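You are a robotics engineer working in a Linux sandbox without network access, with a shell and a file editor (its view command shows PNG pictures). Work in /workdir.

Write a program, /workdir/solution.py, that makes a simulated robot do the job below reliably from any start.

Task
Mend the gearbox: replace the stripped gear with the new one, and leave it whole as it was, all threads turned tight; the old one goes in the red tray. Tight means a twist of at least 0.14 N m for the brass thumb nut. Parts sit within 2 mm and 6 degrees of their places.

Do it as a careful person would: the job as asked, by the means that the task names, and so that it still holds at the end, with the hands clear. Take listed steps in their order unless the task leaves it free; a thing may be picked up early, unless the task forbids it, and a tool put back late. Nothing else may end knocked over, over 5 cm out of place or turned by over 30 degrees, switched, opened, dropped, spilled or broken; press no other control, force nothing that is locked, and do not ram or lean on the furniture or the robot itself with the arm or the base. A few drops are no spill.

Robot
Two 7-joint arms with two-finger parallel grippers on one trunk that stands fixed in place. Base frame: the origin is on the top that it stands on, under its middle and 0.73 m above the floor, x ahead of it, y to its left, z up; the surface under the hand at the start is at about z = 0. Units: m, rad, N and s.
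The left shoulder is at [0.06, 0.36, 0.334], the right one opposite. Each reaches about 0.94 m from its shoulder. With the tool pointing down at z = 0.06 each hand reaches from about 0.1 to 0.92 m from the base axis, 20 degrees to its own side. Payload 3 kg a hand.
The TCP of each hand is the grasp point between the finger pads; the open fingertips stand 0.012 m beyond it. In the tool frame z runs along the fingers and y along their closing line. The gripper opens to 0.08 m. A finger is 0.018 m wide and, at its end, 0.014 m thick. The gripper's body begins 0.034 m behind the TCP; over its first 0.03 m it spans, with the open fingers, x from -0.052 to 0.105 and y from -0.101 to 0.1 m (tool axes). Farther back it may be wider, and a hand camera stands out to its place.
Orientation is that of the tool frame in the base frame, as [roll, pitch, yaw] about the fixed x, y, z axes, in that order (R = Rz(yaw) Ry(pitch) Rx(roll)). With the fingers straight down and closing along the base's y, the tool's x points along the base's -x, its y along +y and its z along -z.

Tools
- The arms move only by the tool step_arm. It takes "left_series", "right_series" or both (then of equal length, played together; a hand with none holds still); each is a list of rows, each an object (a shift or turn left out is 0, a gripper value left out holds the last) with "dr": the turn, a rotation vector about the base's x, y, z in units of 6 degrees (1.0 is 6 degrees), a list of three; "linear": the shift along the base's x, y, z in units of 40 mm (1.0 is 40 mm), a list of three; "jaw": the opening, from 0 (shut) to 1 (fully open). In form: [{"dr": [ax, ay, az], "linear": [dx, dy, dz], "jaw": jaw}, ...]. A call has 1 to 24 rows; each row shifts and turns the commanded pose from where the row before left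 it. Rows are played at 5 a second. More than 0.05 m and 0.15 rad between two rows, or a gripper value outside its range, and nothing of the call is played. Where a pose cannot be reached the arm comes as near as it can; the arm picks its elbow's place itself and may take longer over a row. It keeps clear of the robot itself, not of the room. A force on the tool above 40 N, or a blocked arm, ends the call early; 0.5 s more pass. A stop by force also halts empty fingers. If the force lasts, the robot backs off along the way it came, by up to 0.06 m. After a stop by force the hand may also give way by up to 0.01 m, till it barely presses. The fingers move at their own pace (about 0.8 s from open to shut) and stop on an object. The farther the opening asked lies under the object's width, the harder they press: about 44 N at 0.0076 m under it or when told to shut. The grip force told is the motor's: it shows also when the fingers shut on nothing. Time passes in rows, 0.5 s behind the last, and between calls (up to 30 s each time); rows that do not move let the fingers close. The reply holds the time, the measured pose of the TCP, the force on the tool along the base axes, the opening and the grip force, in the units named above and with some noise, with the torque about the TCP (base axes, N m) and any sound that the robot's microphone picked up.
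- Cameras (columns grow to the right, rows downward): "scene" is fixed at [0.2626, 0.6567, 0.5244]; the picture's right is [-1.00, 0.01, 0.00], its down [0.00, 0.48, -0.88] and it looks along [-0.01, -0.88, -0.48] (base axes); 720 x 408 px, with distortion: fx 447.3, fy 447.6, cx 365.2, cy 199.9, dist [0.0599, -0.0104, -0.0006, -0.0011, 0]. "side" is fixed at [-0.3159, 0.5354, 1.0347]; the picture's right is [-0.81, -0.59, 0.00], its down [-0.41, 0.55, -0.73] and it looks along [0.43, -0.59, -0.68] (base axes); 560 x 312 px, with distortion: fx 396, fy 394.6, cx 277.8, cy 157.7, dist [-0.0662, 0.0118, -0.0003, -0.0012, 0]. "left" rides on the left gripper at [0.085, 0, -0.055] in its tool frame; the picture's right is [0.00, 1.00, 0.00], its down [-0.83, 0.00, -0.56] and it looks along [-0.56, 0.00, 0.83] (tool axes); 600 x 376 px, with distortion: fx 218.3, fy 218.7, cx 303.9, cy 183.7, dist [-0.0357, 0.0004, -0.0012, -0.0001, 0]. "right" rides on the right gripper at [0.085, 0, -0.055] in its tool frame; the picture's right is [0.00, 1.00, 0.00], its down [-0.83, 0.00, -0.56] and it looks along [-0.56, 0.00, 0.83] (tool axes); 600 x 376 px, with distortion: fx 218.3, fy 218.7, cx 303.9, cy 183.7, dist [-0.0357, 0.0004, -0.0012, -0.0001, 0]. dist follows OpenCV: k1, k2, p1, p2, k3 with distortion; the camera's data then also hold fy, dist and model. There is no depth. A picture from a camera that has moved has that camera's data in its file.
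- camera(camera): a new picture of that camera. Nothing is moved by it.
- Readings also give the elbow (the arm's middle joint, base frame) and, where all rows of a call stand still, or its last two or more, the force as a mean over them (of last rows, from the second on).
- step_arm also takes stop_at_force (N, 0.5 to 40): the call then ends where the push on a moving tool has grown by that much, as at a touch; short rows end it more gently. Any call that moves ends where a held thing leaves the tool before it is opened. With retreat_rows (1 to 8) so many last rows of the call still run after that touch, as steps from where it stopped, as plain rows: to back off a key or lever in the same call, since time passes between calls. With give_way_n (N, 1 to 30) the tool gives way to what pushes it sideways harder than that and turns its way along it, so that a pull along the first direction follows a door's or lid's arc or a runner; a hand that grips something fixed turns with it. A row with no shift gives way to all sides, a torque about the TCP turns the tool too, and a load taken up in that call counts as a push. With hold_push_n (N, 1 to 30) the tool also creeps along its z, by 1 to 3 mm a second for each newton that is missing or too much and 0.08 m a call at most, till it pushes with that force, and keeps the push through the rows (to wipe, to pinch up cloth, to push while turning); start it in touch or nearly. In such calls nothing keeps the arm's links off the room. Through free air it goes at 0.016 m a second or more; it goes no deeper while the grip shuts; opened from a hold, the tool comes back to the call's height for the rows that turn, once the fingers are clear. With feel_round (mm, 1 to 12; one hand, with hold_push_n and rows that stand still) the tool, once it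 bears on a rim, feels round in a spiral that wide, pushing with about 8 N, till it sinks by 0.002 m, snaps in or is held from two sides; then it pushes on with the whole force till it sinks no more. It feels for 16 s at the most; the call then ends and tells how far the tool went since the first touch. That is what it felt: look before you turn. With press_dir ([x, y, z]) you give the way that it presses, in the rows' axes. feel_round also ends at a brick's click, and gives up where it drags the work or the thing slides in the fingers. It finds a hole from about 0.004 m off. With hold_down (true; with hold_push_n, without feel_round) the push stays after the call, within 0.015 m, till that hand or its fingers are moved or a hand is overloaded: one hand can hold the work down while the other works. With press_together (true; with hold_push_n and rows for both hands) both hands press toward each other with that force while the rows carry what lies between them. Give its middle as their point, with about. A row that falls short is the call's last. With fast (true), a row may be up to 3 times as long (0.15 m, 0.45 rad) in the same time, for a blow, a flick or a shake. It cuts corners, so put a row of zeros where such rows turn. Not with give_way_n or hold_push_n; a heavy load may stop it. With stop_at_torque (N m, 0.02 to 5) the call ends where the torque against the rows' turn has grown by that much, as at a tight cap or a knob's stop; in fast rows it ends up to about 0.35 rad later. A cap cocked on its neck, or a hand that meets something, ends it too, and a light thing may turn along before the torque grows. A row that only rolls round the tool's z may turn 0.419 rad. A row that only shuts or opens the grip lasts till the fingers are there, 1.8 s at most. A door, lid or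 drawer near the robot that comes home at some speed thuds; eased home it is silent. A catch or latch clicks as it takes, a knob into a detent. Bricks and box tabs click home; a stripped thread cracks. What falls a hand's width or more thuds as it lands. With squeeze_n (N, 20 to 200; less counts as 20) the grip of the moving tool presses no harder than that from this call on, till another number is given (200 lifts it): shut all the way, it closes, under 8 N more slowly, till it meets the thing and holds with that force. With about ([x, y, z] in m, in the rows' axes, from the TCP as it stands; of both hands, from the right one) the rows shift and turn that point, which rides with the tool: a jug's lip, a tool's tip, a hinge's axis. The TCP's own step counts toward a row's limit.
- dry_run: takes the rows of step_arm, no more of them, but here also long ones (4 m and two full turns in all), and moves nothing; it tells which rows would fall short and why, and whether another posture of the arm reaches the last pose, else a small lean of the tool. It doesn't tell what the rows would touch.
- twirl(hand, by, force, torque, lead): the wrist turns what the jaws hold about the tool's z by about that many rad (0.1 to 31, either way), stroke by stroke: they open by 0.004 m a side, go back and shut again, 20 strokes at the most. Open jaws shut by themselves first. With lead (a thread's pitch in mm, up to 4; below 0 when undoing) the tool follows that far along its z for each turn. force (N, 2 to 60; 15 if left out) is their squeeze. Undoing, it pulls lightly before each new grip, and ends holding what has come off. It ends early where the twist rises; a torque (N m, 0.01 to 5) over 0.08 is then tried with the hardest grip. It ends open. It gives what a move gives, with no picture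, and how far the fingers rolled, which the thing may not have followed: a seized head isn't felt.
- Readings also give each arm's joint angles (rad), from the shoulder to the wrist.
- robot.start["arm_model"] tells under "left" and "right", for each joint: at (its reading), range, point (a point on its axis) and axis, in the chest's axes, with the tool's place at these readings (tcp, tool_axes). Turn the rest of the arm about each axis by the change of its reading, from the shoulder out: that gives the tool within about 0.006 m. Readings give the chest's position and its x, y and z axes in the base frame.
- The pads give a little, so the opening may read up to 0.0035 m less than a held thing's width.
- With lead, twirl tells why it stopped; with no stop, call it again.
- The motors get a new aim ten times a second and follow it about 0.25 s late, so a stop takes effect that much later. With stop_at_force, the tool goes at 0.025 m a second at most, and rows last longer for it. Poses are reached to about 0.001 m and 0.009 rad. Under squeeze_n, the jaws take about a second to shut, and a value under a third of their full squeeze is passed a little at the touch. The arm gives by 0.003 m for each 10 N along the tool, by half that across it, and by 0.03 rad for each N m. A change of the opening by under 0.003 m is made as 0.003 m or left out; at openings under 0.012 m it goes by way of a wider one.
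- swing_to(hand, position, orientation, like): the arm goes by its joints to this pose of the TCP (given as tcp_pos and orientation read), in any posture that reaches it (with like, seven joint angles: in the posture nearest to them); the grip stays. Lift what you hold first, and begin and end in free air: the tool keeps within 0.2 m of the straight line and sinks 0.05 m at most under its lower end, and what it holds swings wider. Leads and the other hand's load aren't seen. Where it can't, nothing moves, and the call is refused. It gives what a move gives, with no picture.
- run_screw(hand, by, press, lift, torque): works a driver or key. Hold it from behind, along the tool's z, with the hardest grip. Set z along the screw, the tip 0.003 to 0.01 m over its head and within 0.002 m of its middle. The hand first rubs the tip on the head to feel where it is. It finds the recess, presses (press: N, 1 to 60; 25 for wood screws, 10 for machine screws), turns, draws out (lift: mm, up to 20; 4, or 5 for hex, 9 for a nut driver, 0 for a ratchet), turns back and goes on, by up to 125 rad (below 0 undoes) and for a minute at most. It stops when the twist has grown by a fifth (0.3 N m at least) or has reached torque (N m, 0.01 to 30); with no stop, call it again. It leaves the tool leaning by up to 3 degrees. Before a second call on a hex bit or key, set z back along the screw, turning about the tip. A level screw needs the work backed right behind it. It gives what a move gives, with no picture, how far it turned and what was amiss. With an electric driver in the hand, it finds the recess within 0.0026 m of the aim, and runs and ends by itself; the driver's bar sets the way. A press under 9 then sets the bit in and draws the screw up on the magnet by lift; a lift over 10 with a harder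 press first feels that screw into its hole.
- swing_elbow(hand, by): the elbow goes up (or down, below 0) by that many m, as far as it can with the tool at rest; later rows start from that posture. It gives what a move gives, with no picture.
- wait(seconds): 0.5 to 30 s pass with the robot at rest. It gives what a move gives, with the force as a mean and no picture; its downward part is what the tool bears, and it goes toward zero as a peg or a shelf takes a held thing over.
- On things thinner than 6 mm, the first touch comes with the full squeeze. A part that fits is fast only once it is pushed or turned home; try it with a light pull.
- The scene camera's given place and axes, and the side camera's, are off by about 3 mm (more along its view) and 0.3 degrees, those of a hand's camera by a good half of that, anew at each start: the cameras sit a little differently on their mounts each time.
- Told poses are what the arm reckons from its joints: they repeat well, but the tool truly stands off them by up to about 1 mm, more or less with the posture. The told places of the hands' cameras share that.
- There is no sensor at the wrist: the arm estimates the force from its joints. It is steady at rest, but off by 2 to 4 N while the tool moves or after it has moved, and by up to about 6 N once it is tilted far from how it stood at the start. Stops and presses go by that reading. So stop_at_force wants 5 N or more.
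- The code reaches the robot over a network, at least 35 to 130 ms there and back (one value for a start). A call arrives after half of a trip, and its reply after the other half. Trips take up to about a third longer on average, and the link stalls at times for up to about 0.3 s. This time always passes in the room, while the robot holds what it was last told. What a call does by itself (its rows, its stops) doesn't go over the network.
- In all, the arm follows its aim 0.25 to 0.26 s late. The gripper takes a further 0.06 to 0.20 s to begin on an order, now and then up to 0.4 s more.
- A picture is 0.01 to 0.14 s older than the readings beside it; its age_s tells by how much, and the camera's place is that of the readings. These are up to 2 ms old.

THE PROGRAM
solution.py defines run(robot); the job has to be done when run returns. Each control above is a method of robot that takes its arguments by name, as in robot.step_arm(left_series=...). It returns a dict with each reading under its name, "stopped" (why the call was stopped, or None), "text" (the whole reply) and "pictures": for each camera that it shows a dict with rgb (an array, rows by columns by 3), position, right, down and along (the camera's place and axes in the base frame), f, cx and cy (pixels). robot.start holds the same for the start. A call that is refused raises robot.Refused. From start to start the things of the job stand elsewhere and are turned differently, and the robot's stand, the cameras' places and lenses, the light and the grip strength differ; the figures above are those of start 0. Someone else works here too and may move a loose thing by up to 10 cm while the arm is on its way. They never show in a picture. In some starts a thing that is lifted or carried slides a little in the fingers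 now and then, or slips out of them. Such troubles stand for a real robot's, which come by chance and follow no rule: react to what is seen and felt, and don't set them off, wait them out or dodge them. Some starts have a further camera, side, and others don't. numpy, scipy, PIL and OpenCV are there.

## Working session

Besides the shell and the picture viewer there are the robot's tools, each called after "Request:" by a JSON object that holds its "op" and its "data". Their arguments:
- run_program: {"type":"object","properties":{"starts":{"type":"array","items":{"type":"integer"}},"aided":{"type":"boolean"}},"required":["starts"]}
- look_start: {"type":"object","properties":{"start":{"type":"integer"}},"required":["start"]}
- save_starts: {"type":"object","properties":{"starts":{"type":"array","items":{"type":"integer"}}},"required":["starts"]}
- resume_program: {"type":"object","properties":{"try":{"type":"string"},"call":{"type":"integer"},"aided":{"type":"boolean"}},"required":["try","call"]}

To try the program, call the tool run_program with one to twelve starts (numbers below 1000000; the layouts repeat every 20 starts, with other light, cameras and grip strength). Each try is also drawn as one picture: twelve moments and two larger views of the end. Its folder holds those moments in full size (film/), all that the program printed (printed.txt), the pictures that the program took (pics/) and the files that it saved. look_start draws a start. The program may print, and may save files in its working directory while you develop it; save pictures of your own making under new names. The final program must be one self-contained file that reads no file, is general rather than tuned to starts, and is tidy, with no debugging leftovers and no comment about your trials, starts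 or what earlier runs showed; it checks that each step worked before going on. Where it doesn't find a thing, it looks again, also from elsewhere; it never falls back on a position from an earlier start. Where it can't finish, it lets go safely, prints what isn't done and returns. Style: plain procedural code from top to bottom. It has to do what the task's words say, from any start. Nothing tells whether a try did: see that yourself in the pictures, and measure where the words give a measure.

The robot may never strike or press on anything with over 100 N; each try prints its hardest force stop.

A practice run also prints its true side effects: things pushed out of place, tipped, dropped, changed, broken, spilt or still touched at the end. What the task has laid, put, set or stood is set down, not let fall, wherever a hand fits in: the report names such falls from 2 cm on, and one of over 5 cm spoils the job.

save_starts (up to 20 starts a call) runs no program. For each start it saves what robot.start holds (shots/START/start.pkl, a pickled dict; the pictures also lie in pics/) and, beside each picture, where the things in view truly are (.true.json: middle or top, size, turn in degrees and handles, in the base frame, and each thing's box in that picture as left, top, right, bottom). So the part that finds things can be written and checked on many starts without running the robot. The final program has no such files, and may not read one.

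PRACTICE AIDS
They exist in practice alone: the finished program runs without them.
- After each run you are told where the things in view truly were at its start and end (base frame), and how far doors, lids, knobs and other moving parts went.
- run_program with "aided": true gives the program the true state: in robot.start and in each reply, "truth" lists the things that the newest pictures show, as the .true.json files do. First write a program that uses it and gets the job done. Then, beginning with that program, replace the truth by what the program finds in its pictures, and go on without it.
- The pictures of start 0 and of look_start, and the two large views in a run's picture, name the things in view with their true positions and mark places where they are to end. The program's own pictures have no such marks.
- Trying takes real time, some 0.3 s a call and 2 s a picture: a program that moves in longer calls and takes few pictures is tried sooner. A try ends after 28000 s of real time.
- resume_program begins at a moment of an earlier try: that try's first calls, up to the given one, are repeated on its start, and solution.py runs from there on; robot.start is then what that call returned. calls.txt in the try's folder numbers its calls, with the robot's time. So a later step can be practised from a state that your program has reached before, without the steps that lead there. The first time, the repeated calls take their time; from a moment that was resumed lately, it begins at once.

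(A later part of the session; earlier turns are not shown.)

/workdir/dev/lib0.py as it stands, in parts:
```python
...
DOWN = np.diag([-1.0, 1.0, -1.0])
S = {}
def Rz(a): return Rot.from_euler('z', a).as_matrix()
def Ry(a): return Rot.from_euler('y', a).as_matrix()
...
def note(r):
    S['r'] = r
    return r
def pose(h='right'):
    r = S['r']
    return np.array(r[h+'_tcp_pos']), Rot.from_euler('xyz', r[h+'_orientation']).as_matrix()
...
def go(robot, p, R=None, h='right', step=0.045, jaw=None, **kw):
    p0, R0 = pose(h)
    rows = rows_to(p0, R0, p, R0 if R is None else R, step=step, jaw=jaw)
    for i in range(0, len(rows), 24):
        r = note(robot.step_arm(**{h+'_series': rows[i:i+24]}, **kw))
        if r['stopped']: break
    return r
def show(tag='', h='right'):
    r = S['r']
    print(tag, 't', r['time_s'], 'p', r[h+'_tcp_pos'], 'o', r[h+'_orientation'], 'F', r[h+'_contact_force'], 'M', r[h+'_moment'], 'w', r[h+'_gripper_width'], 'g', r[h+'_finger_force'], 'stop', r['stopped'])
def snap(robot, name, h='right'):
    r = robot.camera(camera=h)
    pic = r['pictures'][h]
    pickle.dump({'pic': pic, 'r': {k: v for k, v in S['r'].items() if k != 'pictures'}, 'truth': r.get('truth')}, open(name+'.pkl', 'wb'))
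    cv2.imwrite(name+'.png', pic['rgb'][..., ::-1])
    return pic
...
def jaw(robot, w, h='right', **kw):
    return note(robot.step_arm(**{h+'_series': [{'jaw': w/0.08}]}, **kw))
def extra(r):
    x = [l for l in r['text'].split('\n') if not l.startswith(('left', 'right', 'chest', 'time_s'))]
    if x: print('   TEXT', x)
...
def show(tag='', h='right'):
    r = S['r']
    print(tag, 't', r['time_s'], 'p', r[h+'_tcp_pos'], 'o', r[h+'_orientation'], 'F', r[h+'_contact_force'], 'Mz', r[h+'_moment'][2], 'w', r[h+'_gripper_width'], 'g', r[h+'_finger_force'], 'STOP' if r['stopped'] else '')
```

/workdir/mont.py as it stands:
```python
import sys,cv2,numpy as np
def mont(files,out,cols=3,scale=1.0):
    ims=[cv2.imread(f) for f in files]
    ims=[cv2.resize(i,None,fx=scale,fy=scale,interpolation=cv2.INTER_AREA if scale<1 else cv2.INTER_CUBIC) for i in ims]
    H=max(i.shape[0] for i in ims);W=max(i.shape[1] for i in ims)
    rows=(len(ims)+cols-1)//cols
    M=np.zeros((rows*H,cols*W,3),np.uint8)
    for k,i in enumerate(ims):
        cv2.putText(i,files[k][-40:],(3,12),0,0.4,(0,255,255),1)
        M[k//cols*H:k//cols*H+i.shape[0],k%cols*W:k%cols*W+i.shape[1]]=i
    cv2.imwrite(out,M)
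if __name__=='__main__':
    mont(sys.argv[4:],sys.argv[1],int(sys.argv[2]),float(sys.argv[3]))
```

View /tmp/a.png

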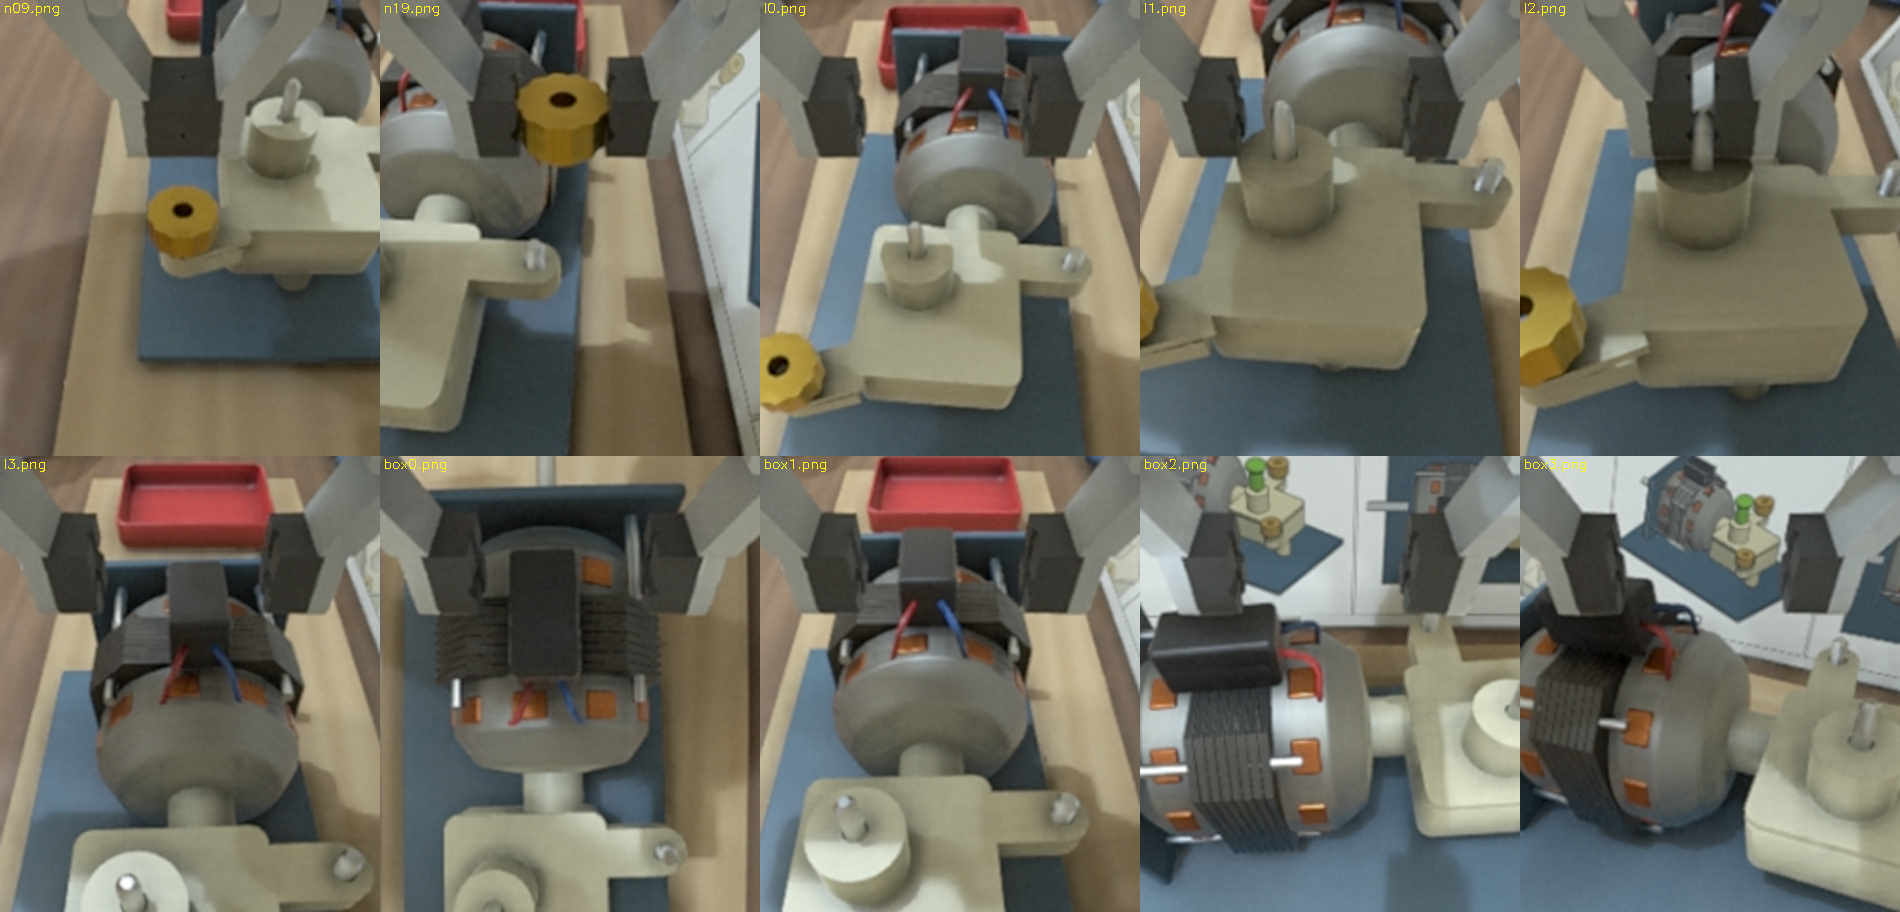

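```bash
cd /workdir; cat > dev/e4.py <<'E'
def run(robot):
    note(robot.start)
    h = 'left'
    go(robot, [0.40, -0.50, 0.42], DOWN, h='right'); show('R')
    go(robot, [0.30, 0.0, 0.35], DOWN, h=h); go(robot, [0.28, -0.05, 0.2], DOWN, h=h); show('L', h)
    p0, R0 = pose(h)
    def dry(pts, yaw, lean=0):
        R = Rz(yaw)@DOWN
        rows = [{'dr': [0, 0, yaw/np.radians(6)]}]
        q = p0
        for p in pts:
            rows.append({'linear': list((np.array(p)-q)/0.04)}); q = np.array(p)
        return robot.dry_run(left_series=rows)
    r = dry([[0.263, 0.302, 0.14], [0.263, 0.302, 0.04]], 0); print(r)
    r = dry([[0.263, -0.1, 0.14], [0.263, -0.1, 0.1]], 0); print(r)
    for P in [(0.263, 0.302), (0.285, 0.27), (0.263, 0.252), (0.263, 0.202), (0.152, -0.224), (0.12, -0.15), (0.2, -0.32), (0.2, -0.4), (0.33, -0.4), (0.12, 0.0)]:
        out = []
        for yaw in [0.78, 0, -0.78, -1.57, -2.36, -3.14, -4.2]:
            r = dry([[*P, 0.14], [*P, 0.025]], yaw)
            out.append(r['text'][:60].replace('\n', ' '))
        print(P, ['ok' if 'short' not in o or o.startswith('no ') else o for o in out])
    for fast, step, n in [(False, 0.419, 10), (True, 0.8, 5)]:
        for sg in (-1, 1):
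            t = S['r']['time_s']
            try:
                r = note(robot.step_arm(left_series=[{'dr': [0, 0, sg*step/np.radians(6)*0.999]}]*n, fast=fast)); show(f'roll {r["time_s"]-t:.1f}', h); extra(r); print(r['left_joint angles'])
            except robot.Refused as e: print(e)
    for w in (0.03, 0.02, 0.03):
        t = S['r']['time_s']; r = jaw(robot, w, h); print(r['time_s']-t)
E
cat dev/lib0.py dev/e4.py > solution.py
```

```text
(no output)
```

Request:
{"op": "run_program", "data": {"starts": [0]}}

```text
start 0: the program ran to its end; ended at 20 s after 82 calls; force stops 0; side effects: none; picture: runs/006_start0/film.png
truly, at the start (base frame, m): gear middle [0.239, -0.315, 0.025], turned 171.0 degrees; gearbox lid middle [0.263, -0.114, 0.076], turned -90.0 degrees; brass thumb nut middle [0.309, -0.091, 0.076], turned -90.0 degrees; brass thumb nut middle [0.217, -0.143, 0.076], turned -90.0 degrees; swing knob middle [0.253, -0.103, 0.104], turned -90.0 degrees; scrap top [0.263, 0.152, 0.013], turned -90.0 degrees; gearbox leaflet middle [0.476, -0.083, 0.133], turned -90.0 degrees; yellow t-shirt middle [0.479, -0.503, 0.035], its own corners (two of the hem, then the upper outer ends) [[0.56, -0.507, 0.002], [0.484, -0.526, 0.001], [0.463, -0.405, 0.001], [0.54, -0.576, 0.003]], the middle of its top edge [0.388, -0.45, 0.002], 17% lying open; motor on its stand middle [0.26, -0.049, 0.061], turned -90.0 degrees
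truly, at the end (base frame, m): gear middle [0.239, -0.315, 0.025], turned 171.0 degrees; gearbox lid middle [0.263, -0.114, 0.076], turned -90.0 degrees; brass thumb nut middle [0.309, -0.091, 0.076], turned -90.0 degrees; brass thumb nut middle [0.217, -0.143, 0.076], turned -90.0 degrees; swing knob middle [0.253, -0.103, 0.104], turned -90.0 degrees; scrap top [0.263, 0.152, 0.013], turned -90.0 degrees; motor on its stand middle [0.26, -0.049, 0.061], turned -90.0 degrees; repair board middle [0.263, -0.108, 0.005], turned -90.0 degrees; gearbox leaflet middle [0.476, -0.083, 0.133], turned -90.0 degrees; red tray middle [0.263, 0.152, 0.02], turned -90.0 degrees; yellow t-shirt middle [0.479, -0.503, 0.035], its own corners (two of the hem, then the upper outer ends) [[0.56, -0.507, 0.002], [0.484, -0.526, 0.001], [0.463, -0.405, 0.001], [0.54, -0.576, 0.003]], the middle of its top edge [0.388, -0.45, 0.002], 17% lying open; blue shorts middle [0.502, 0.283, 0.033], its own corners (two of the hem, then the upper outer ends) [[0.554, 0.274, 0.001], [0.549, 0.391, 0.001], [0.441, 0.406, 0.003], [0.414, 0.256, 0.003]], the middle of its top edge [0.485, 0.361, 0.001], 18% lying open
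and would fall short: row 2, 3 (row 2: the arm would m', 'left hand would fall short: row 2, 3 (row 2: the arm would m', 'left hand would fall short: row 2, 3 (row 2: the arm would m', 'left hand would fall short: row 2, 3 (row 2: the arm would m', 'left hand would fall short: row 2, 3 (row 2: the arm would m', 'left hand would fall short: row 2, 3 (row 2: the arm would m']
(0.12, -0.15) ['ok', 'ok', 'ok', 'ok', 'ok', 'ok', 'ok']
(0.2, -0.32) ['left hand would fall short: row 2, 3 (row 2: the arm would m', 'left hand would fall short: row 2, 3 (row 2: the arm would m', 'left hand would fall short: row 2, 3 (row 2: the arm would m', 'left hand would fall short: row 2, 3 (row 2: the arm would m', 'left hand would fall short: row 2, 3 (row 2: the arm would m', 'left hand would fall short: row 2, 3 (row 2: the arm would m', 'left hand would fall short: row 2, 3 (row 2: the arm would m']
(0.2, -0.4) ['left hand would fall short: row 2, 3 (row 2: the arm would m', 'left hand would fall short: row 2, 3 (row 2: the arm would m', 'left hand would fall short: row 2, 3 (row 2: the arm would m', 'left hand would fall short: row 2, 3 (row 2: the arm would m', 'left hand would fall short: row 2, 3 (row 2: the arm would m', 'left hand would fall short: row 2, 3 (row 2: the arm would m', 'left hand would fall short: row 2, 3 (row 2: the arm would m']
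(0.33, -0.4) ['left hand would fall short: row 3 (row 3: the arm is stretch', 'left hand would fall short: row 3 (row 3: the arm is stretch', 'left hand would fall short: row 3 (row 3: the arm is stretch', 'left hand would fall short: row 3 (row 3: the arm is stretch', 'left hand would fall short: row 3 (row 3: the arm is stretch', 'left hand would fall short: row 3 (row 3: the arm is stretch', 'left hand would fall short: row 3 (row 3: the arm is stretch']
(0.12, 0.0) ['left hand would fall short: row 3 (row 3: the arm would meet', 'left hand would fall short: row 3 (row 3: the arm would meet', 'ok', 'left hand would fall short: row 3 (row 3: the arm would meet', 'ok', 'ok', 'ok']
roll 8.9 t 13.1 p [0.2805, -0.0504, 0.2009] o [3.14, -0.003, -1.054] F [0.7, -0.7, 0.7] Mz -0.12 w 0.0799 g 0.0 
[0.752, -0.04, 0.326, 2.496, 0.023, 0.681, -3.135]
roll 2.6 t 15.7 p [0.2805, -0.05, 0.2005] o [3.14, -0.007, -3.136] F [0.8, -0.9, 0.1] Mz -0.01 w 0.0799 g 0.0 
[0.627, -0.038, 0.45, 2.491, 0.033, 0.691, 1.058]
row 1 steps farther than a row can; nothing moved
row 1 steps farther than a row can; nothing moved
1.9000000000000021
1.0
1.0
```

```bash
cd /workdir; d=$(ls -d runs/*_start* | tail -1); head -c 2500 $d/printed.txt
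```

```text
R t 1.2 p [0.3995, -0.5002, 0.4205] o [3.14, 0.0, 3.142] F [-0.9, 0.4, 0.8] Mz 0.06 w 0.0799 g 0.1 
L t 4.2 p [0.28, -0.05, 0.2006] o [3.14, -0.002, 3.142] F [0.7, 0.1, 1.0] Mz 0.25 w 0.0799 g 0.1 
{'stopped': None, 'text': 'left hand would fall short: row 2, 3 (row 2: joint 4 at its end (1 is at the shoulder); short by 0.095 m and 0.0 rad; another posture of the arm reaches the last pose)', 'left hand would fall short': 'row 2, 3 (row 2: joint 4 at its end (1 is at the shoulder); short by 0.095 m and 0.0 rad; another posture of the arm reaches the last pose)', 'pictures': {}}
{'stopped': None, 'text': 'every row is in reach', 'every row is in reach': '', 'pictures': {}}
(0.263, 0.302) ['left hand would fall short: row 2, 3 (row 2: joint 2, 4 at i', 'left hand would fall short: row 2, 3 (row 2: joint 4 at its ', 'left hand would fall short: row 2, 3 (row 2: joint 4 at its ', 'left hand would fall short: row 2, 3 (row 2: joint 2, 4 at i', 'left hand would fall short: row 2, 3 (row 2: joint 2, 4 at i', 'left hand would fall short: row 2, 3 (row 2: joint 4 at its ', 'left hand would fall short: row 2, 3 (row 2: the arm would m']
(0.285, 0.27) ['left hand would fall short: row 2, 3 (row 2: joint 2, 4 at i', 'left hand would fall short: row 2, 3 (row 2: joint 2, 4 at i', 'left hand would fall short: row 2, 3 (row 2: joint 2, 4 at i', 'left hand would fall short: row 2, 3 (row 2: joint 2, 4 at i', 'left hand would fall short: row 2, 3 (row 2: joint 4 at its ', 'left hand would fall short: row 2, 3 (row 2: joint 4 at its ', 'left hand would fall short: row 2, 3 (row 2: the arm would m']
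(0.263, 0.252) ['left hand would fall short: row 2, 3 (row 2: joint 4 at its ', 'left hand would fall short: row 2, 3 (row 2: joint 4 at its ', 'left hand would fall short: row 2, 3 (row 2: joint 2, 4 at i', 'left hand would fall short: row 2, 3 (row 2: joint 4 at its ', 'left hand would fall short: row 2, 3 (row 2: joint 4 at its ', 'left hand would fall short: row 2, 3 (row 2: joint 4 at its ', 'left hand would fall short: row 2, 3 (row 2: the arm would m']
(0.263, 0.202) ['left hand would fall short: row 2 (row 2: joint 4 at its end', 'left hand would fall short: row 2 (row 2: joint 4 at its end', 'left hand would fall short: row 2 (row 2: joint 4 at its end', 'left hand would fall short: row 2 (row 2: joint 4 at its end', 'left hand would fall short: row 2 (row 2: joint 4 at its end', 'left hand would fall short: row 3 (row 3: joint 2, 4 at its ', 'left hand would fall short: 
```

```bash
cd /workdir; cat > dev/e5.py <<'E'
def run(robot):
    note(robot.start)
    h = 'left'
    go(robot, [0.33, -0.38, 0.60], DOWN, h='right'); show('R'); print(S['r']['right_joint angles'])
    go(robot, [0.30, 0.0, 0.35], DOWN, h=h); go(robot, [0.28, -0.1, 0.2], DOWN, h=h); show('L', h)
    def dry(pts, R, h):
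        p0, R0 = pose(h)
        rows = [{'dr': list(Rot.from_matrix(R@R0.T).as_rotvec()/np.radians(6))}]
        q = p0
        for p in pts:
            rows.append({'linear': list((np.array(p)-q)/0.04)}); q = np.array(p)
        t = robot.dry_run(**{h+'_series': rows})['text']
        if 'every' in t: return '.'
        T.add(t[t.index('('):][:110])
        return 'M' if 'meet' in t else 'S' if 'stretch' in t else 'J'
    T = set()
    print('left, yaw 0 -45 -90 -135 179 45; x=.12 .16 .2 .24 .28 .33')
    for y in (-0.18, -0.22, -0.26, -0.30, -0.34, -0.38):
        print(y, ' '.join(''.join(dry([[x, y, 0.10], [x, y, 0.03]], Rz(np.radians(a))@DOWN, h) for a in (0, -45, -90, -135, -179, 45)) for x in (.12, .16, .2, .24, .28, .33)))
    print('lean about x (wrist to +y), about y (wrist to +x)')
    for P in [(0.152, -0.224), (0.239, -0.315), (0.2, -0.32), (0.15, -0.26)]:
        print(P, [''.join(dry([[*P, 0.10], [*P, 0.03]], Rz(np.radians(a))@Ry(l)@DOWN, h) for l in (-0.5, -0.25, 0.25, 0.5)) for a in (0, -45, -90, -135, -179, 45)])
    for t in list(T)[:6]: print(t)
    for k in range(6):
        t = S['r']['time_s']
        r = note(robot.step_arm(left_series=[{'dr': [0, 0, -3.99]}]*2)); print(round(r['time_s']-t, 2), r['left_joint angles'], r['left_tcp_pos'])
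    for k in range(7):
        t = S['r']['time_s']
        r = note(robot.step_arm(left_series=[{'dr': [0, 0, 3.99]}]*2)); print(round(r['time_s']-t, 2), r['left_joint angles'], r['left_tcp_pos'])
    for s in (-1, 1):
        t = S['r']['time_s']
        r = note(robot.step_arm(left_series=[{'dr': [0, 0, s*3.99]}]*10)); print(round(r['time_s']-t, 2), r['left_joint angles'], r['left_tcp_pos'])
E
cat dev/lib0.py dev/e5.py > solution.py
```

```text
(no output)
```

Request:
{"op": "run_program", "data": {"starts": [0]}}

```text
start 0: the program ran to its end; ended at 51 s after 330 calls; force stops 0; side effects: none; picture: runs/007_start0/film.png
truly, at the start (base frame, m): gear middle [0.239, -0.315, 0.025], turned 171.0 degrees; gearbox lid middle [0.263, -0.114, 0.076], turned -90.0 degrees; brass thumb nut middle [0.309, -0.091, 0.076], turned -90.0 degrees; brass thumb nut middle [0.217, -0.143, 0.076], turned -90.0 degrees; swing knob middle [0.253, -0.103, 0.104], turned -90.0 degrees; scrap top [0.263, 0.152, 0.013], turned -90.0 degrees; gearbox leaflet middle [0.476, -0.083, 0.133], turned -90.0 degrees; yellow t-shirt middle [0.479, -0.503, 0.035], its own corners (two of the hem, then the upper outer ends) [[0.56, -0.507, 0.002], [0.484, -0.526, 0.001], [0.463, -0.405, 0.001], [0.54, -0.576, 0.003]], the middle of its top edge [0.388, -0.45, 0.002], 17% lying open; motor on its stand middle [0.26, -0.049, 0.061], turned -90.0 degrees
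truly, at the end (base frame, m): gear middle [0.239, -0.315, 0.025], turned 171.0 degrees; gearbox lid middle [0.263, -0.114, 0.076], turned -90.0 degrees; brass thumb nut middle [0.309, -0.091, 0.076], turned -90.0 degrees; brass thumb nut middle [0.217, -0.143, 0.076], turned -90.0 degrees; swing knob middle [0.253, -0.103, 0.104], turned -90.0 degrees; scrap top [0.263, 0.152, 0.013], turned -90.0 degrees; motor on its stand middle [0.26, -0.049, 0.061], turned -90.0 degrees; repair board middle [0.263, -0.108, 0.005], turned -90.0 degrees; gearbox leaflet middle [0.476, -0.083, 0.133], turned -90.0 degrees; red tray middle [0.263, 0.152, 0.02], turned -90.0 degrees
179 45; x=.12 .16 .2 .24 .28 .33
-0.18 MM..MM .....M ...... ...... ...... ......
-0.22 MMMMMM MM..MM .M...M ...... ...... ......
-0.26 MMMMMM MMMMMM MMM..M .....M ...... ......
-0.3 MMMMMM MMMMMM MMMMMM MMM..M ...... ......
-0.34 MMMMMM MMMMMM MMMMMM M.M..M ...... ......
-0.38 MMMMMM MMMMMM MMMMMM M.M..M .....M ......
lean about x (wrist to +y), about y (wrist to +x)
(0.152, -0.224) ['MMM.', 'MMMM', '..MM', '..MM', '.MMM', 'MMMM']
(0.239, -0.315) ['MMM.', 'MM..', 'MMMM', '..MM', '...M', 'MM..']
(0.2, -0.32) ['MMMM', 'MMMM', 'MMMM', '..MM', '..MM', 'MMMM']
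(0.15, -0.26) ['MMMM', 'MMMM', 'MMMM', '.MMM', 'MMMM', 'MMMM']
(row 3: the arm would meet the robot's body; short by 0.067 m and 0.0 rad; no clear posture reaches the last p
(row 2: the arm would meet the other arm; short by 0.048 m and 0.0 rad; no clear posture reaches the last pose
(row 2: the arm would meet the robot's body; short by 0.011 m and 0.0 rad; no clear posture reaches the last p
(row 3: the arm would meet the robot's body; short by 0.072 m and 0.0 rad; no clear posture reaches the last p
(row 2: the arm would meet the other arm; short by 0.127 m and 0.0 rad; no clear posture reaches the last pose
(row 2: the arm would meet the robot's body; short by 0.043 m and 0.0 rad; no clear posture reaches the last p
28.2 [0.656, 0.091, 0.466, 2.344, -0.059, 0.719, 0.326] [0.2807, -0.0999, 0.1999]
0.9 [0.607, 0.096, 0.515, 2.34, -0.068, 0.723, -0.508] [0.2809, -0.0998, 0.1996]
1.0 [0.557, 0.099, 0.567, 2.34, -0.082, 0.724, -1.332] [0.2809, -0.0999, 0.1998]
1.0 [0.501, 0.099, 0.621, 2.342, -0.093, 0.723, -2.159] [0.2811, -0.0998, 0.2007]
1.1 [0.442, 0.101, 0.679, 2.347, -0.099, 0.714, -2.99] [0.2807, -0.0993, 0.2001]
1.6 [-0.119, 0.253, 1.241, 2.334, -0.356, 0.757, -3.641] [0.2812, -0.0995, 0.2002]
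1.0 [0.03, 0.178, 1.094, 2.339, -0.246, 0.738, -2.873] [0.2806, -0.0995, 0.2]
1.1 [0.145, 0.143, 0.977, 2.34, -0.185, 0.73, -2.086] [0.2809, -0.0997, 0.2005]
1.0 [0.244, 0.129, 0.878, 2.339, -0.148, 0.73, -1.274] [0.2811, -0.0998, 0.2001]
0.9 [0.328, 0.117, 0.792, 2.34, -0.12, 0.724, -0.456] [0.2812, -0.0997, 0.2001]
1.0 [0.403, 0.106, 0.719, 2.344, -0.103, 0.717, 0.368] [0.2812, -0.0995, 0.1998]
1.0 [0.469, 0.099, 0.653, 2.346, -0.093, 0.716, 1.194] [0.2813, -0.0994, 0.2004]
1.0 [0.531, 0.096, 0.592, 2.346, -0.087, 0.717, 2.028] [0.2811, -0.0992, 0.1998]
2.6 [0.155, 0.14, 0.965, 2.344, -0.175, 0.723, -2.103] [0.2809, -0.0992, 0.2]
2.6 [0.532, 0.094, 0.59, 2.349, -0.084, 0.71, 2.028] [0.2809, -0.0992, 0.1998]
```

```bash
cd /workdir; d=$(ls -d runs/*_start* | tail -1); head -c 1500 $d/printed.txt
```

```text
R t 1.8 p [0.3295, -0.38, 0.5997] o [-3.141, 0.002, 3.142] F [0.2, 1.1, 0.4] Mz 0.13 w 0.0799 g 0.1 
[-0.126, -0.777, 0.026, 2.056, 0.017, 1.859, -0.101]
L t 5.0 p [0.2807, -0.0994, 0.1999] o [3.138, -0.002, 3.142] F [1.3, -1.0, -0.5] Mz 0.04 w 0.0799 g 0.1 
left, yaw 0 -45 -90 -135 179 45; x=.12 .16 .2 .24 .28 .33
-0.18 MM..MM .....M ...... ...... ...... ......
-0.22 MMMMMM MM..MM .M...M ...... ...... ......
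-0.26 MMMMMM MMMMMM MMM..M .....M ...... ......
-0.3 MMMMMM MMMMMM MMMMMM MMM..M ...... ......
-0.34 MMMMMM MMMMMM MMMMMM M.M..M ...... ......
-0.38 MMMMMM MMMMMM MMMMMM M.M..M .....M ......
lean about x (wrist to +y), about y (wrist to +x)
(0.152, -0.224) ['MMM.', 'MMMM', '..MM', '..MM', '.MMM', 'MMMM']
(0.239, -0.315) ['MMM.', 'MM..', 'MMMM', '..MM', '...M', 'MM..']
(0.2, -0.32) ['MMMM', 'MMMM', 'MMMM', '..MM', '..MM', 'MMMM']
(0.15, -0.26) ['MMMM', 'MMMM', 'MMMM', '.MMM', 'MMMM', 'MMMM']
(row 3: the arm would meet the robot's body; short by 0.067 m and 0.0 rad; no clear posture reaches the last p
(row 2: the arm would meet the other arm; short by 0.048 m and 0.0 rad; no clear posture reaches the last pose
(row 2: the arm would meet the robot's body; short by 0.011 m and 0.0 rad; no clear posture reaches the last p
(row 3: the arm would meet the robot's body; short by 0.072 m and 0.0 rad; no clear posture reaches the last p
(row 2: the arm would meet the other arm; short by 0.127 m and 0.0 rad; no clear posture reaches the last pose
(row 2: the arm would meet the robot
```

```bash
cd /workdir; cat > dev/e6.py <<'E'
def run(robot):
    note(robot.start)
    h = 'left'
    K = np.array([t for t in S['r']['truth'] if 'knob' in t['name']][0]['centre'][:2])
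    pl, _ = pose('left'); pr, _ = pose('right')
    go(robot, [0.33, -0.36, 0.60], DOWN, h='right')
    go(robot, [0.36, 0.0, 0.36], DOWN, h=h)
    R = Ry(0.45)@DOWN
    go(robot, [0.36, -0.10, 0.30], R, h=h); snap(robot, 'over', h)
    for k, (a, z) in enumerate([(30, 0.20), (30, 0.14), (-15, 0.14), (-60, 0.14), (-105, 0.14), (-150, 0.14), (-195, 0.14), (-240, 0.14), (-240, 0.2), (-150, 0.2), (-60, 0.2)]):
        go(robot, [*K, z], Rz(np.radians(a))@DOWN, h=h); snap(robot, f'c{k:02d}', h)
    G = np.array([t for t in S['r']['truth'] if 'gear' == t['name']][0]['centre'][:2])
    for k, a in enumerate([-90, -135, -180]):
        go(robot, [*(G+[0.02, 0.02]), 0.14], Rz(np.radians(a))@DOWN, h=h); snap(robot, f'g{k:02d}', h)
E
cat dev/lib0.py dev/e6.py > solution.py
```

```text
(no output)
```

Request:
{"op": "run_program", "data": {"starts": [0,6,9], "aided": true}}

```text
start 0: the program ran to its end; ended at 32 s after 32 calls; force stops 0; side effects: none; picture: runs/008_start0/film.png
truly, at the start (base frame, m): gear middle [0.239, -0.315, 0.025], turned 171.0 degrees; gearbox lid middle [0.263, -0.114, 0.076], turned -90.0 degrees; brass thumb nut middle [0.309, -0.091, 0.076], turned -90.0 degrees; brass thumb nut middle [0.217, -0.143, 0.076], turned -90.0 degrees; swing knob middle [0.253, -0.103, 0.104], turned -90.0 degrees; scrap top [0.263, 0.152, 0.013], turned -90.0 degrees; gearbox leaflet middle [0.476, -0.083, 0.133], turned -90.0 degrees; yellow t-shirt middle [0.479, -0.503, 0.035], its own corners (two of the hem, then the upper outer ends) [[0.56, -0.507, 0.002], [0.484, -0.526, 0.001], [0.463, -0.405, 0.001], [0.54, -0.576, 0.003]], the middle of its top edge [0.388, -0.45, 0.002], 17% lying open; motor on its stand middle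 [0.26, -0.049, 0.061], turned -90.0 degrees
truly, at the end (base frame, m): gear middle [0.239, -0.315, 0.025], turned 171.0 degrees; gearbox lid middle [0.263, -0.114, 0.076], turned -90.0 degrees; brass thumb nut middle [0.309, -0.091, 0.076], turned -90.0 degrees; brass thumb nut middle [0.217, -0.143, 0.076], turned -90.0 degrees; swing knob middle [0.253, -0.103, 0.104], turned -90.0 degrees; scrap top [0.263, 0.152, 0.013], turned -90.0 degrees; repair board middle [0.263, -0.108, 0.005], turned -90.0 degrees; motor on its stand middle [0.26, -0.049, 0.061], turned -90.0 degrees; gearbox leaflet middle [0.476, -0.083, 0.133], turned -90.0 degrees; yellow t-shirt middle [0.479, -0.503, 0.035], its own corners (two of the hem, then the upper outer ends) [[0.56, -0.507, 0.002], [0.484, -0.526, 0.001], [0.463, -0.405, 0.001], [0.54, -0.576, 0.003]], the middle of its top edge [0.388, -0.45, 0.002], 17% lying open

start 6: the program ran to its end; ended at 35 s after 32 calls; force stops 0; side effects: none; picture: runs/008_start6/film.png
truly, at the start (base frame, m): gear middle [0.298, -0.208, 0.025], turned -139.0 degrees; gearbox lid middle [0.263, 0.036, 0.076], turned -90.0 degrees; brass thumb nut middle [0.309, 0.059, 0.076], turned -90.0 degrees; brass thumb nut middle [0.217, 0.007, 0.076], turned -90.0 degrees; swing knob middle [0.253, 0.047, 0.104], turned -90.0 degrees; scrap top [0.263, 0.302, 0.013], turned -90.0 degrees; blue shorts middle [0.502, 0.433, 0.033], its own corners (two of the hem, then the upper outer ends) [[0.554, 0.424, 0.001], [0.549, 0.541, 0.001], [0.441, 0.555, 0.003], [0.414, 0.406, 0.003]], the middle of its top edge [0.486, 0.511, 0.001], 18% lying open; gearbox leaflet middle [0.517, 0.083, 0.133], turned -93.0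 degrees; red tray middle [0.263, 0.302, 0.02], turned -90.0 degrees; motor on its stand middle [0.26, 0.101, 0.061], turned -90.0 degrees; yellow t-shirt middle [0.479, -0.353, 0.035], its own corners (two of the hem, then the upper outer ends) [[0.56, -0.358, 0.002], [0.484, -0.376, 0.001], [0.463, -0.255, 0.001], [0.54, -0.426, 0.003]], the middle of its top edge [0.387, -0.3, 0.002], 17% lying open; repair board middle [0.263, 0.042, 0.005], turned -90.0 degrees
truly, at the end (base frame, m): gear middle [0.298, -0.208, 0.025], turned -139.0 degrees; gearbox lid middle [0.263, 0.036, 0.076], turned -90.0 degrees; brass thumb nut middle [0.309, 0.059, 0.076], turned -90.0 degrees; brass thumb nut middle [0.217, 0.007, 0.076], turned -90.0 degrees; swing knob middle [0.253, 0.047, 0.104], turned -90.0 degrees; scrap top [0.263, 0.302, 0.013], turned -90.0 degrees; yellow t-shirt middle [0.479, -0.353, 0.035], its own corners (two of the hem, then the upper outer ends) [[0.56, -0.358, 0.002], [0.484, -0.376, 0.001], [0.463, -0.255, 0.001], [0.54, -0.426, 0.003]], the middle of its top edge [0.387, -0.3, 0.002], 17% lying open; repair board middle [0.263, 0.042, 0.005], turned -90.0 degrees; motor on its stand middle [0.26, 0.101, 0.061], turned -90.0 degrees; gearbox leaflet middle [0.517, 0.083, 0.133], turned -93.0 degrees

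start 9: the program ran to its end; ended at 33 s after 32 calls; force stops 0; side effects: none; picture: runs/008_start9/film.png
truly, at the start (base frame, m): gear middle [0.227, -0.273, 0.025], turned 123.0 degrees; gearbox lid middle [0.263, -0.064, 0.076], turned -90.0 degrees; brass thumb nut middle [0.309, -0.041, 0.076], turned -90.0 degrees; brass thumb nut middle [0.217, -0.093, 0.076], turned -90.0 degrees; swing knob middle [0.253, -0.053, 0.104], turned -90.0 degrees; scrap top [0.263, 0.202, 0.013], turned -90.0 degrees; gearbox leaflet middle [0.503, -0.048, 0.133], turned -96.0 degrees; blue shorts middle [0.502, 0.333, 0.033], its own corners (two of the hem, then the upper outer ends) [[0.554, 0.324, 0.001], [0.549, 0.441, 0.001], [0.441, 0.456, 0.003], [0.414, 0.306, 0.003]], the middle of its top edge [0.485, 0.411, 0.001], 18% lying open; yellow t-shirt middle [0.479, -0.453, 0.035], its own corners (two of the hem, then the upper outer ends) [[0.56, -0.457, 0.002], [0.484, -0.476, 0.001], [0.463, -0.355, 0.001], [0.54, -0.526, 0.003]], the middle of its top edge [0.388, -0.4, 0.002], 17% lying open; motor on its stand middle [0.26, 0.001, 0.061], turned -90.0 degrees
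truly, at the end (base frame, m): gear middle [0.227, -0.273, 0.025], turned 123.0 degrees; gearbox lid middle [0.263, -0.064, 0.076], turned -90.0 degrees; brass thumb nut middle [0.309, -0.041, 0.076], turned -90.0 degrees; brass thumb nut middle [0.217, -0.093, 0.076], turned -90.0 degrees; swing knob middle [0.253, -0.053, 0.104], turned -90.0 degrees; scrap top [0.263, 0.202, 0.013], turned -90.0 degrees; repair board middle [0.263, -0.058, 0.005], turned -90.0 degrees; motor on its stand middle [0.26, 0.001, 0.061], turned -90.0 degrees; yellow t-shirt middle [0.479, -0.453, 0.035], its own corners (two of the hem, then the upper outer ends) [[0.56, -0.457, 0.002], [0.484, -0.476, 0.001], [0.463, -0.355, 0.001], [0.54, -0.526, 0.003]], the middle of its top edge [0.388, -0.4, 0.002], 17% lying open; gearbox leaflet middle [0.503, -0.048, 0.133], turned -96.0 degrees
```

```bash
cd /workdir; ls runs; python3 mont.py /tmp/a.png 3 1 runs/008_start0/{over,c01,c04}.png runs/009_start6/{over,c06,g01}.png runs/010_start9/{over,c07,c09}.png
```

```text
002_start1
003_start0
004_start0
005_start0
006_start0
007_start0
008_start0
008_start6
008_start9[ WARN:0@0.022] global loadsave.cpp:275 findDecoder imread_('runs/009_start6/over.png'): can't open/read file: check file path/integrity
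[ WARN:0@0.022] global loadsave.cpp:275 findDecoder imread_('runs/009_start6/c06.png'): can't open/read file: check file path/integrity
[ WARN:0@0.022] global loadsave.cpp:275 findDecoder imread_('runs/009_start6/g01.png'): can't open/read file: check file path/integrity
[ WARN:0@0.022] global loadsave.cpp:275 findDecoder imread_('runs/010_start9/over.png'): can't open/read file: check file path/integrity
[ WARN:0@0.022] global loadsave.cpp:275 findDecoder imread_('runs/010_start9/c07.png'): can't open/read file: check file path/integrity
[ WARN:0@0.022] global loadsave.cpp:275 findDecoder imread_('runs/010_start9/c09.png'): can't open/read file: check file path/integrity
Traceback (most recent call last):
  File "/workdir/mont.py", line 13, in <module>
    mont(sys.argv[4:],sys.argv[1],int(sys.argv[2]),float(sys.argv[3]))
    ~~~~^^^^^^^^^^^^^^^^^^^^^^^^^^^^^^^^^^^^^^^^^^^^^^^^^^^^^^^^^^^^^^
  File "/workdir/mont.py", line 4, in mont
    ims=[cv2.resize(i,None,fx=scale,fy=scale,interpolation=cv2.INTER_AREA if scale<1 else cv2.INTER_CUBIC) for i in ims]
         ~~~~~~~~~~^^^^^^^^^^^^^^^^^^^^^^^^^^^^^^^^^^^^^^^^^^^^^^^^^^^^^^^^^^^^^^^^^^^^^^^^^^^^^^^^^^^^^^^
cv2.error: OpenCV(4.12.0) /io/opencv/modules/imgproc/src/resize.cpp:4208: error: (-215:Assertion failed) !ssize.empty() in function 'resize'
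```

View /tmp/a.png

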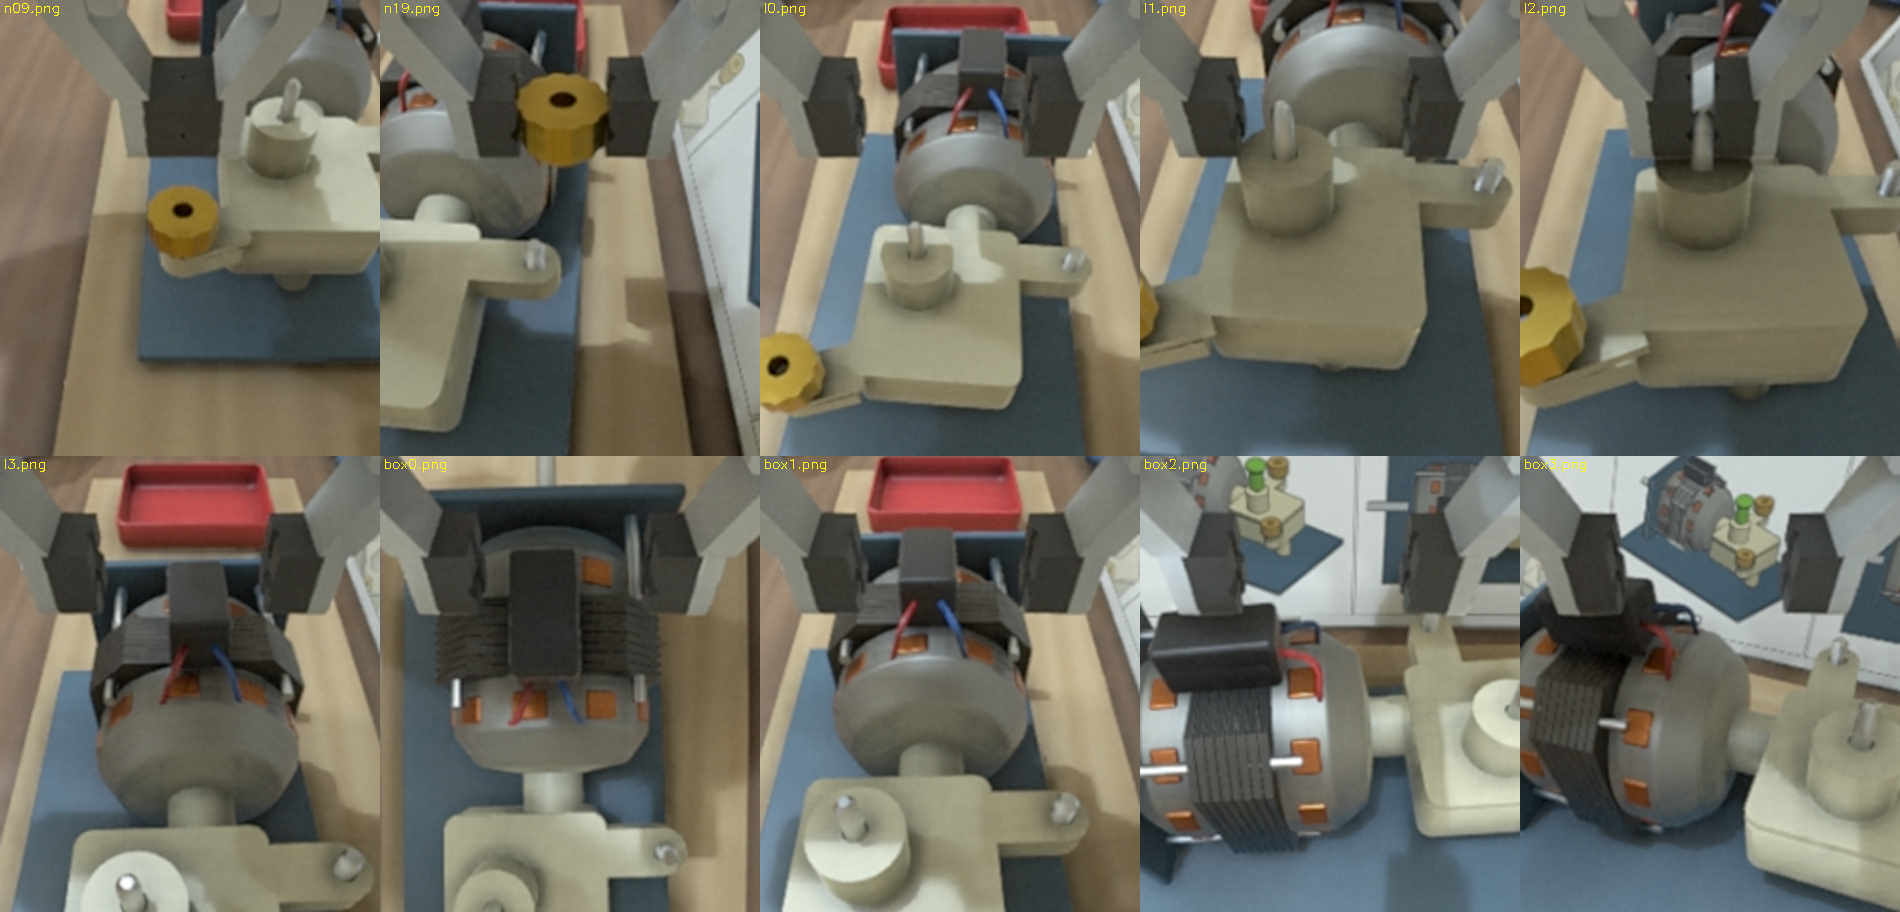

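```bash
cd /workdir; python3 mont.py /tmp/a.png 3 1 runs/008_start0/{over,c04}.png runs/008_start6/{c06,g01}.png runs/008_start9/{over,c07}.png
```

```text
(no output)
```

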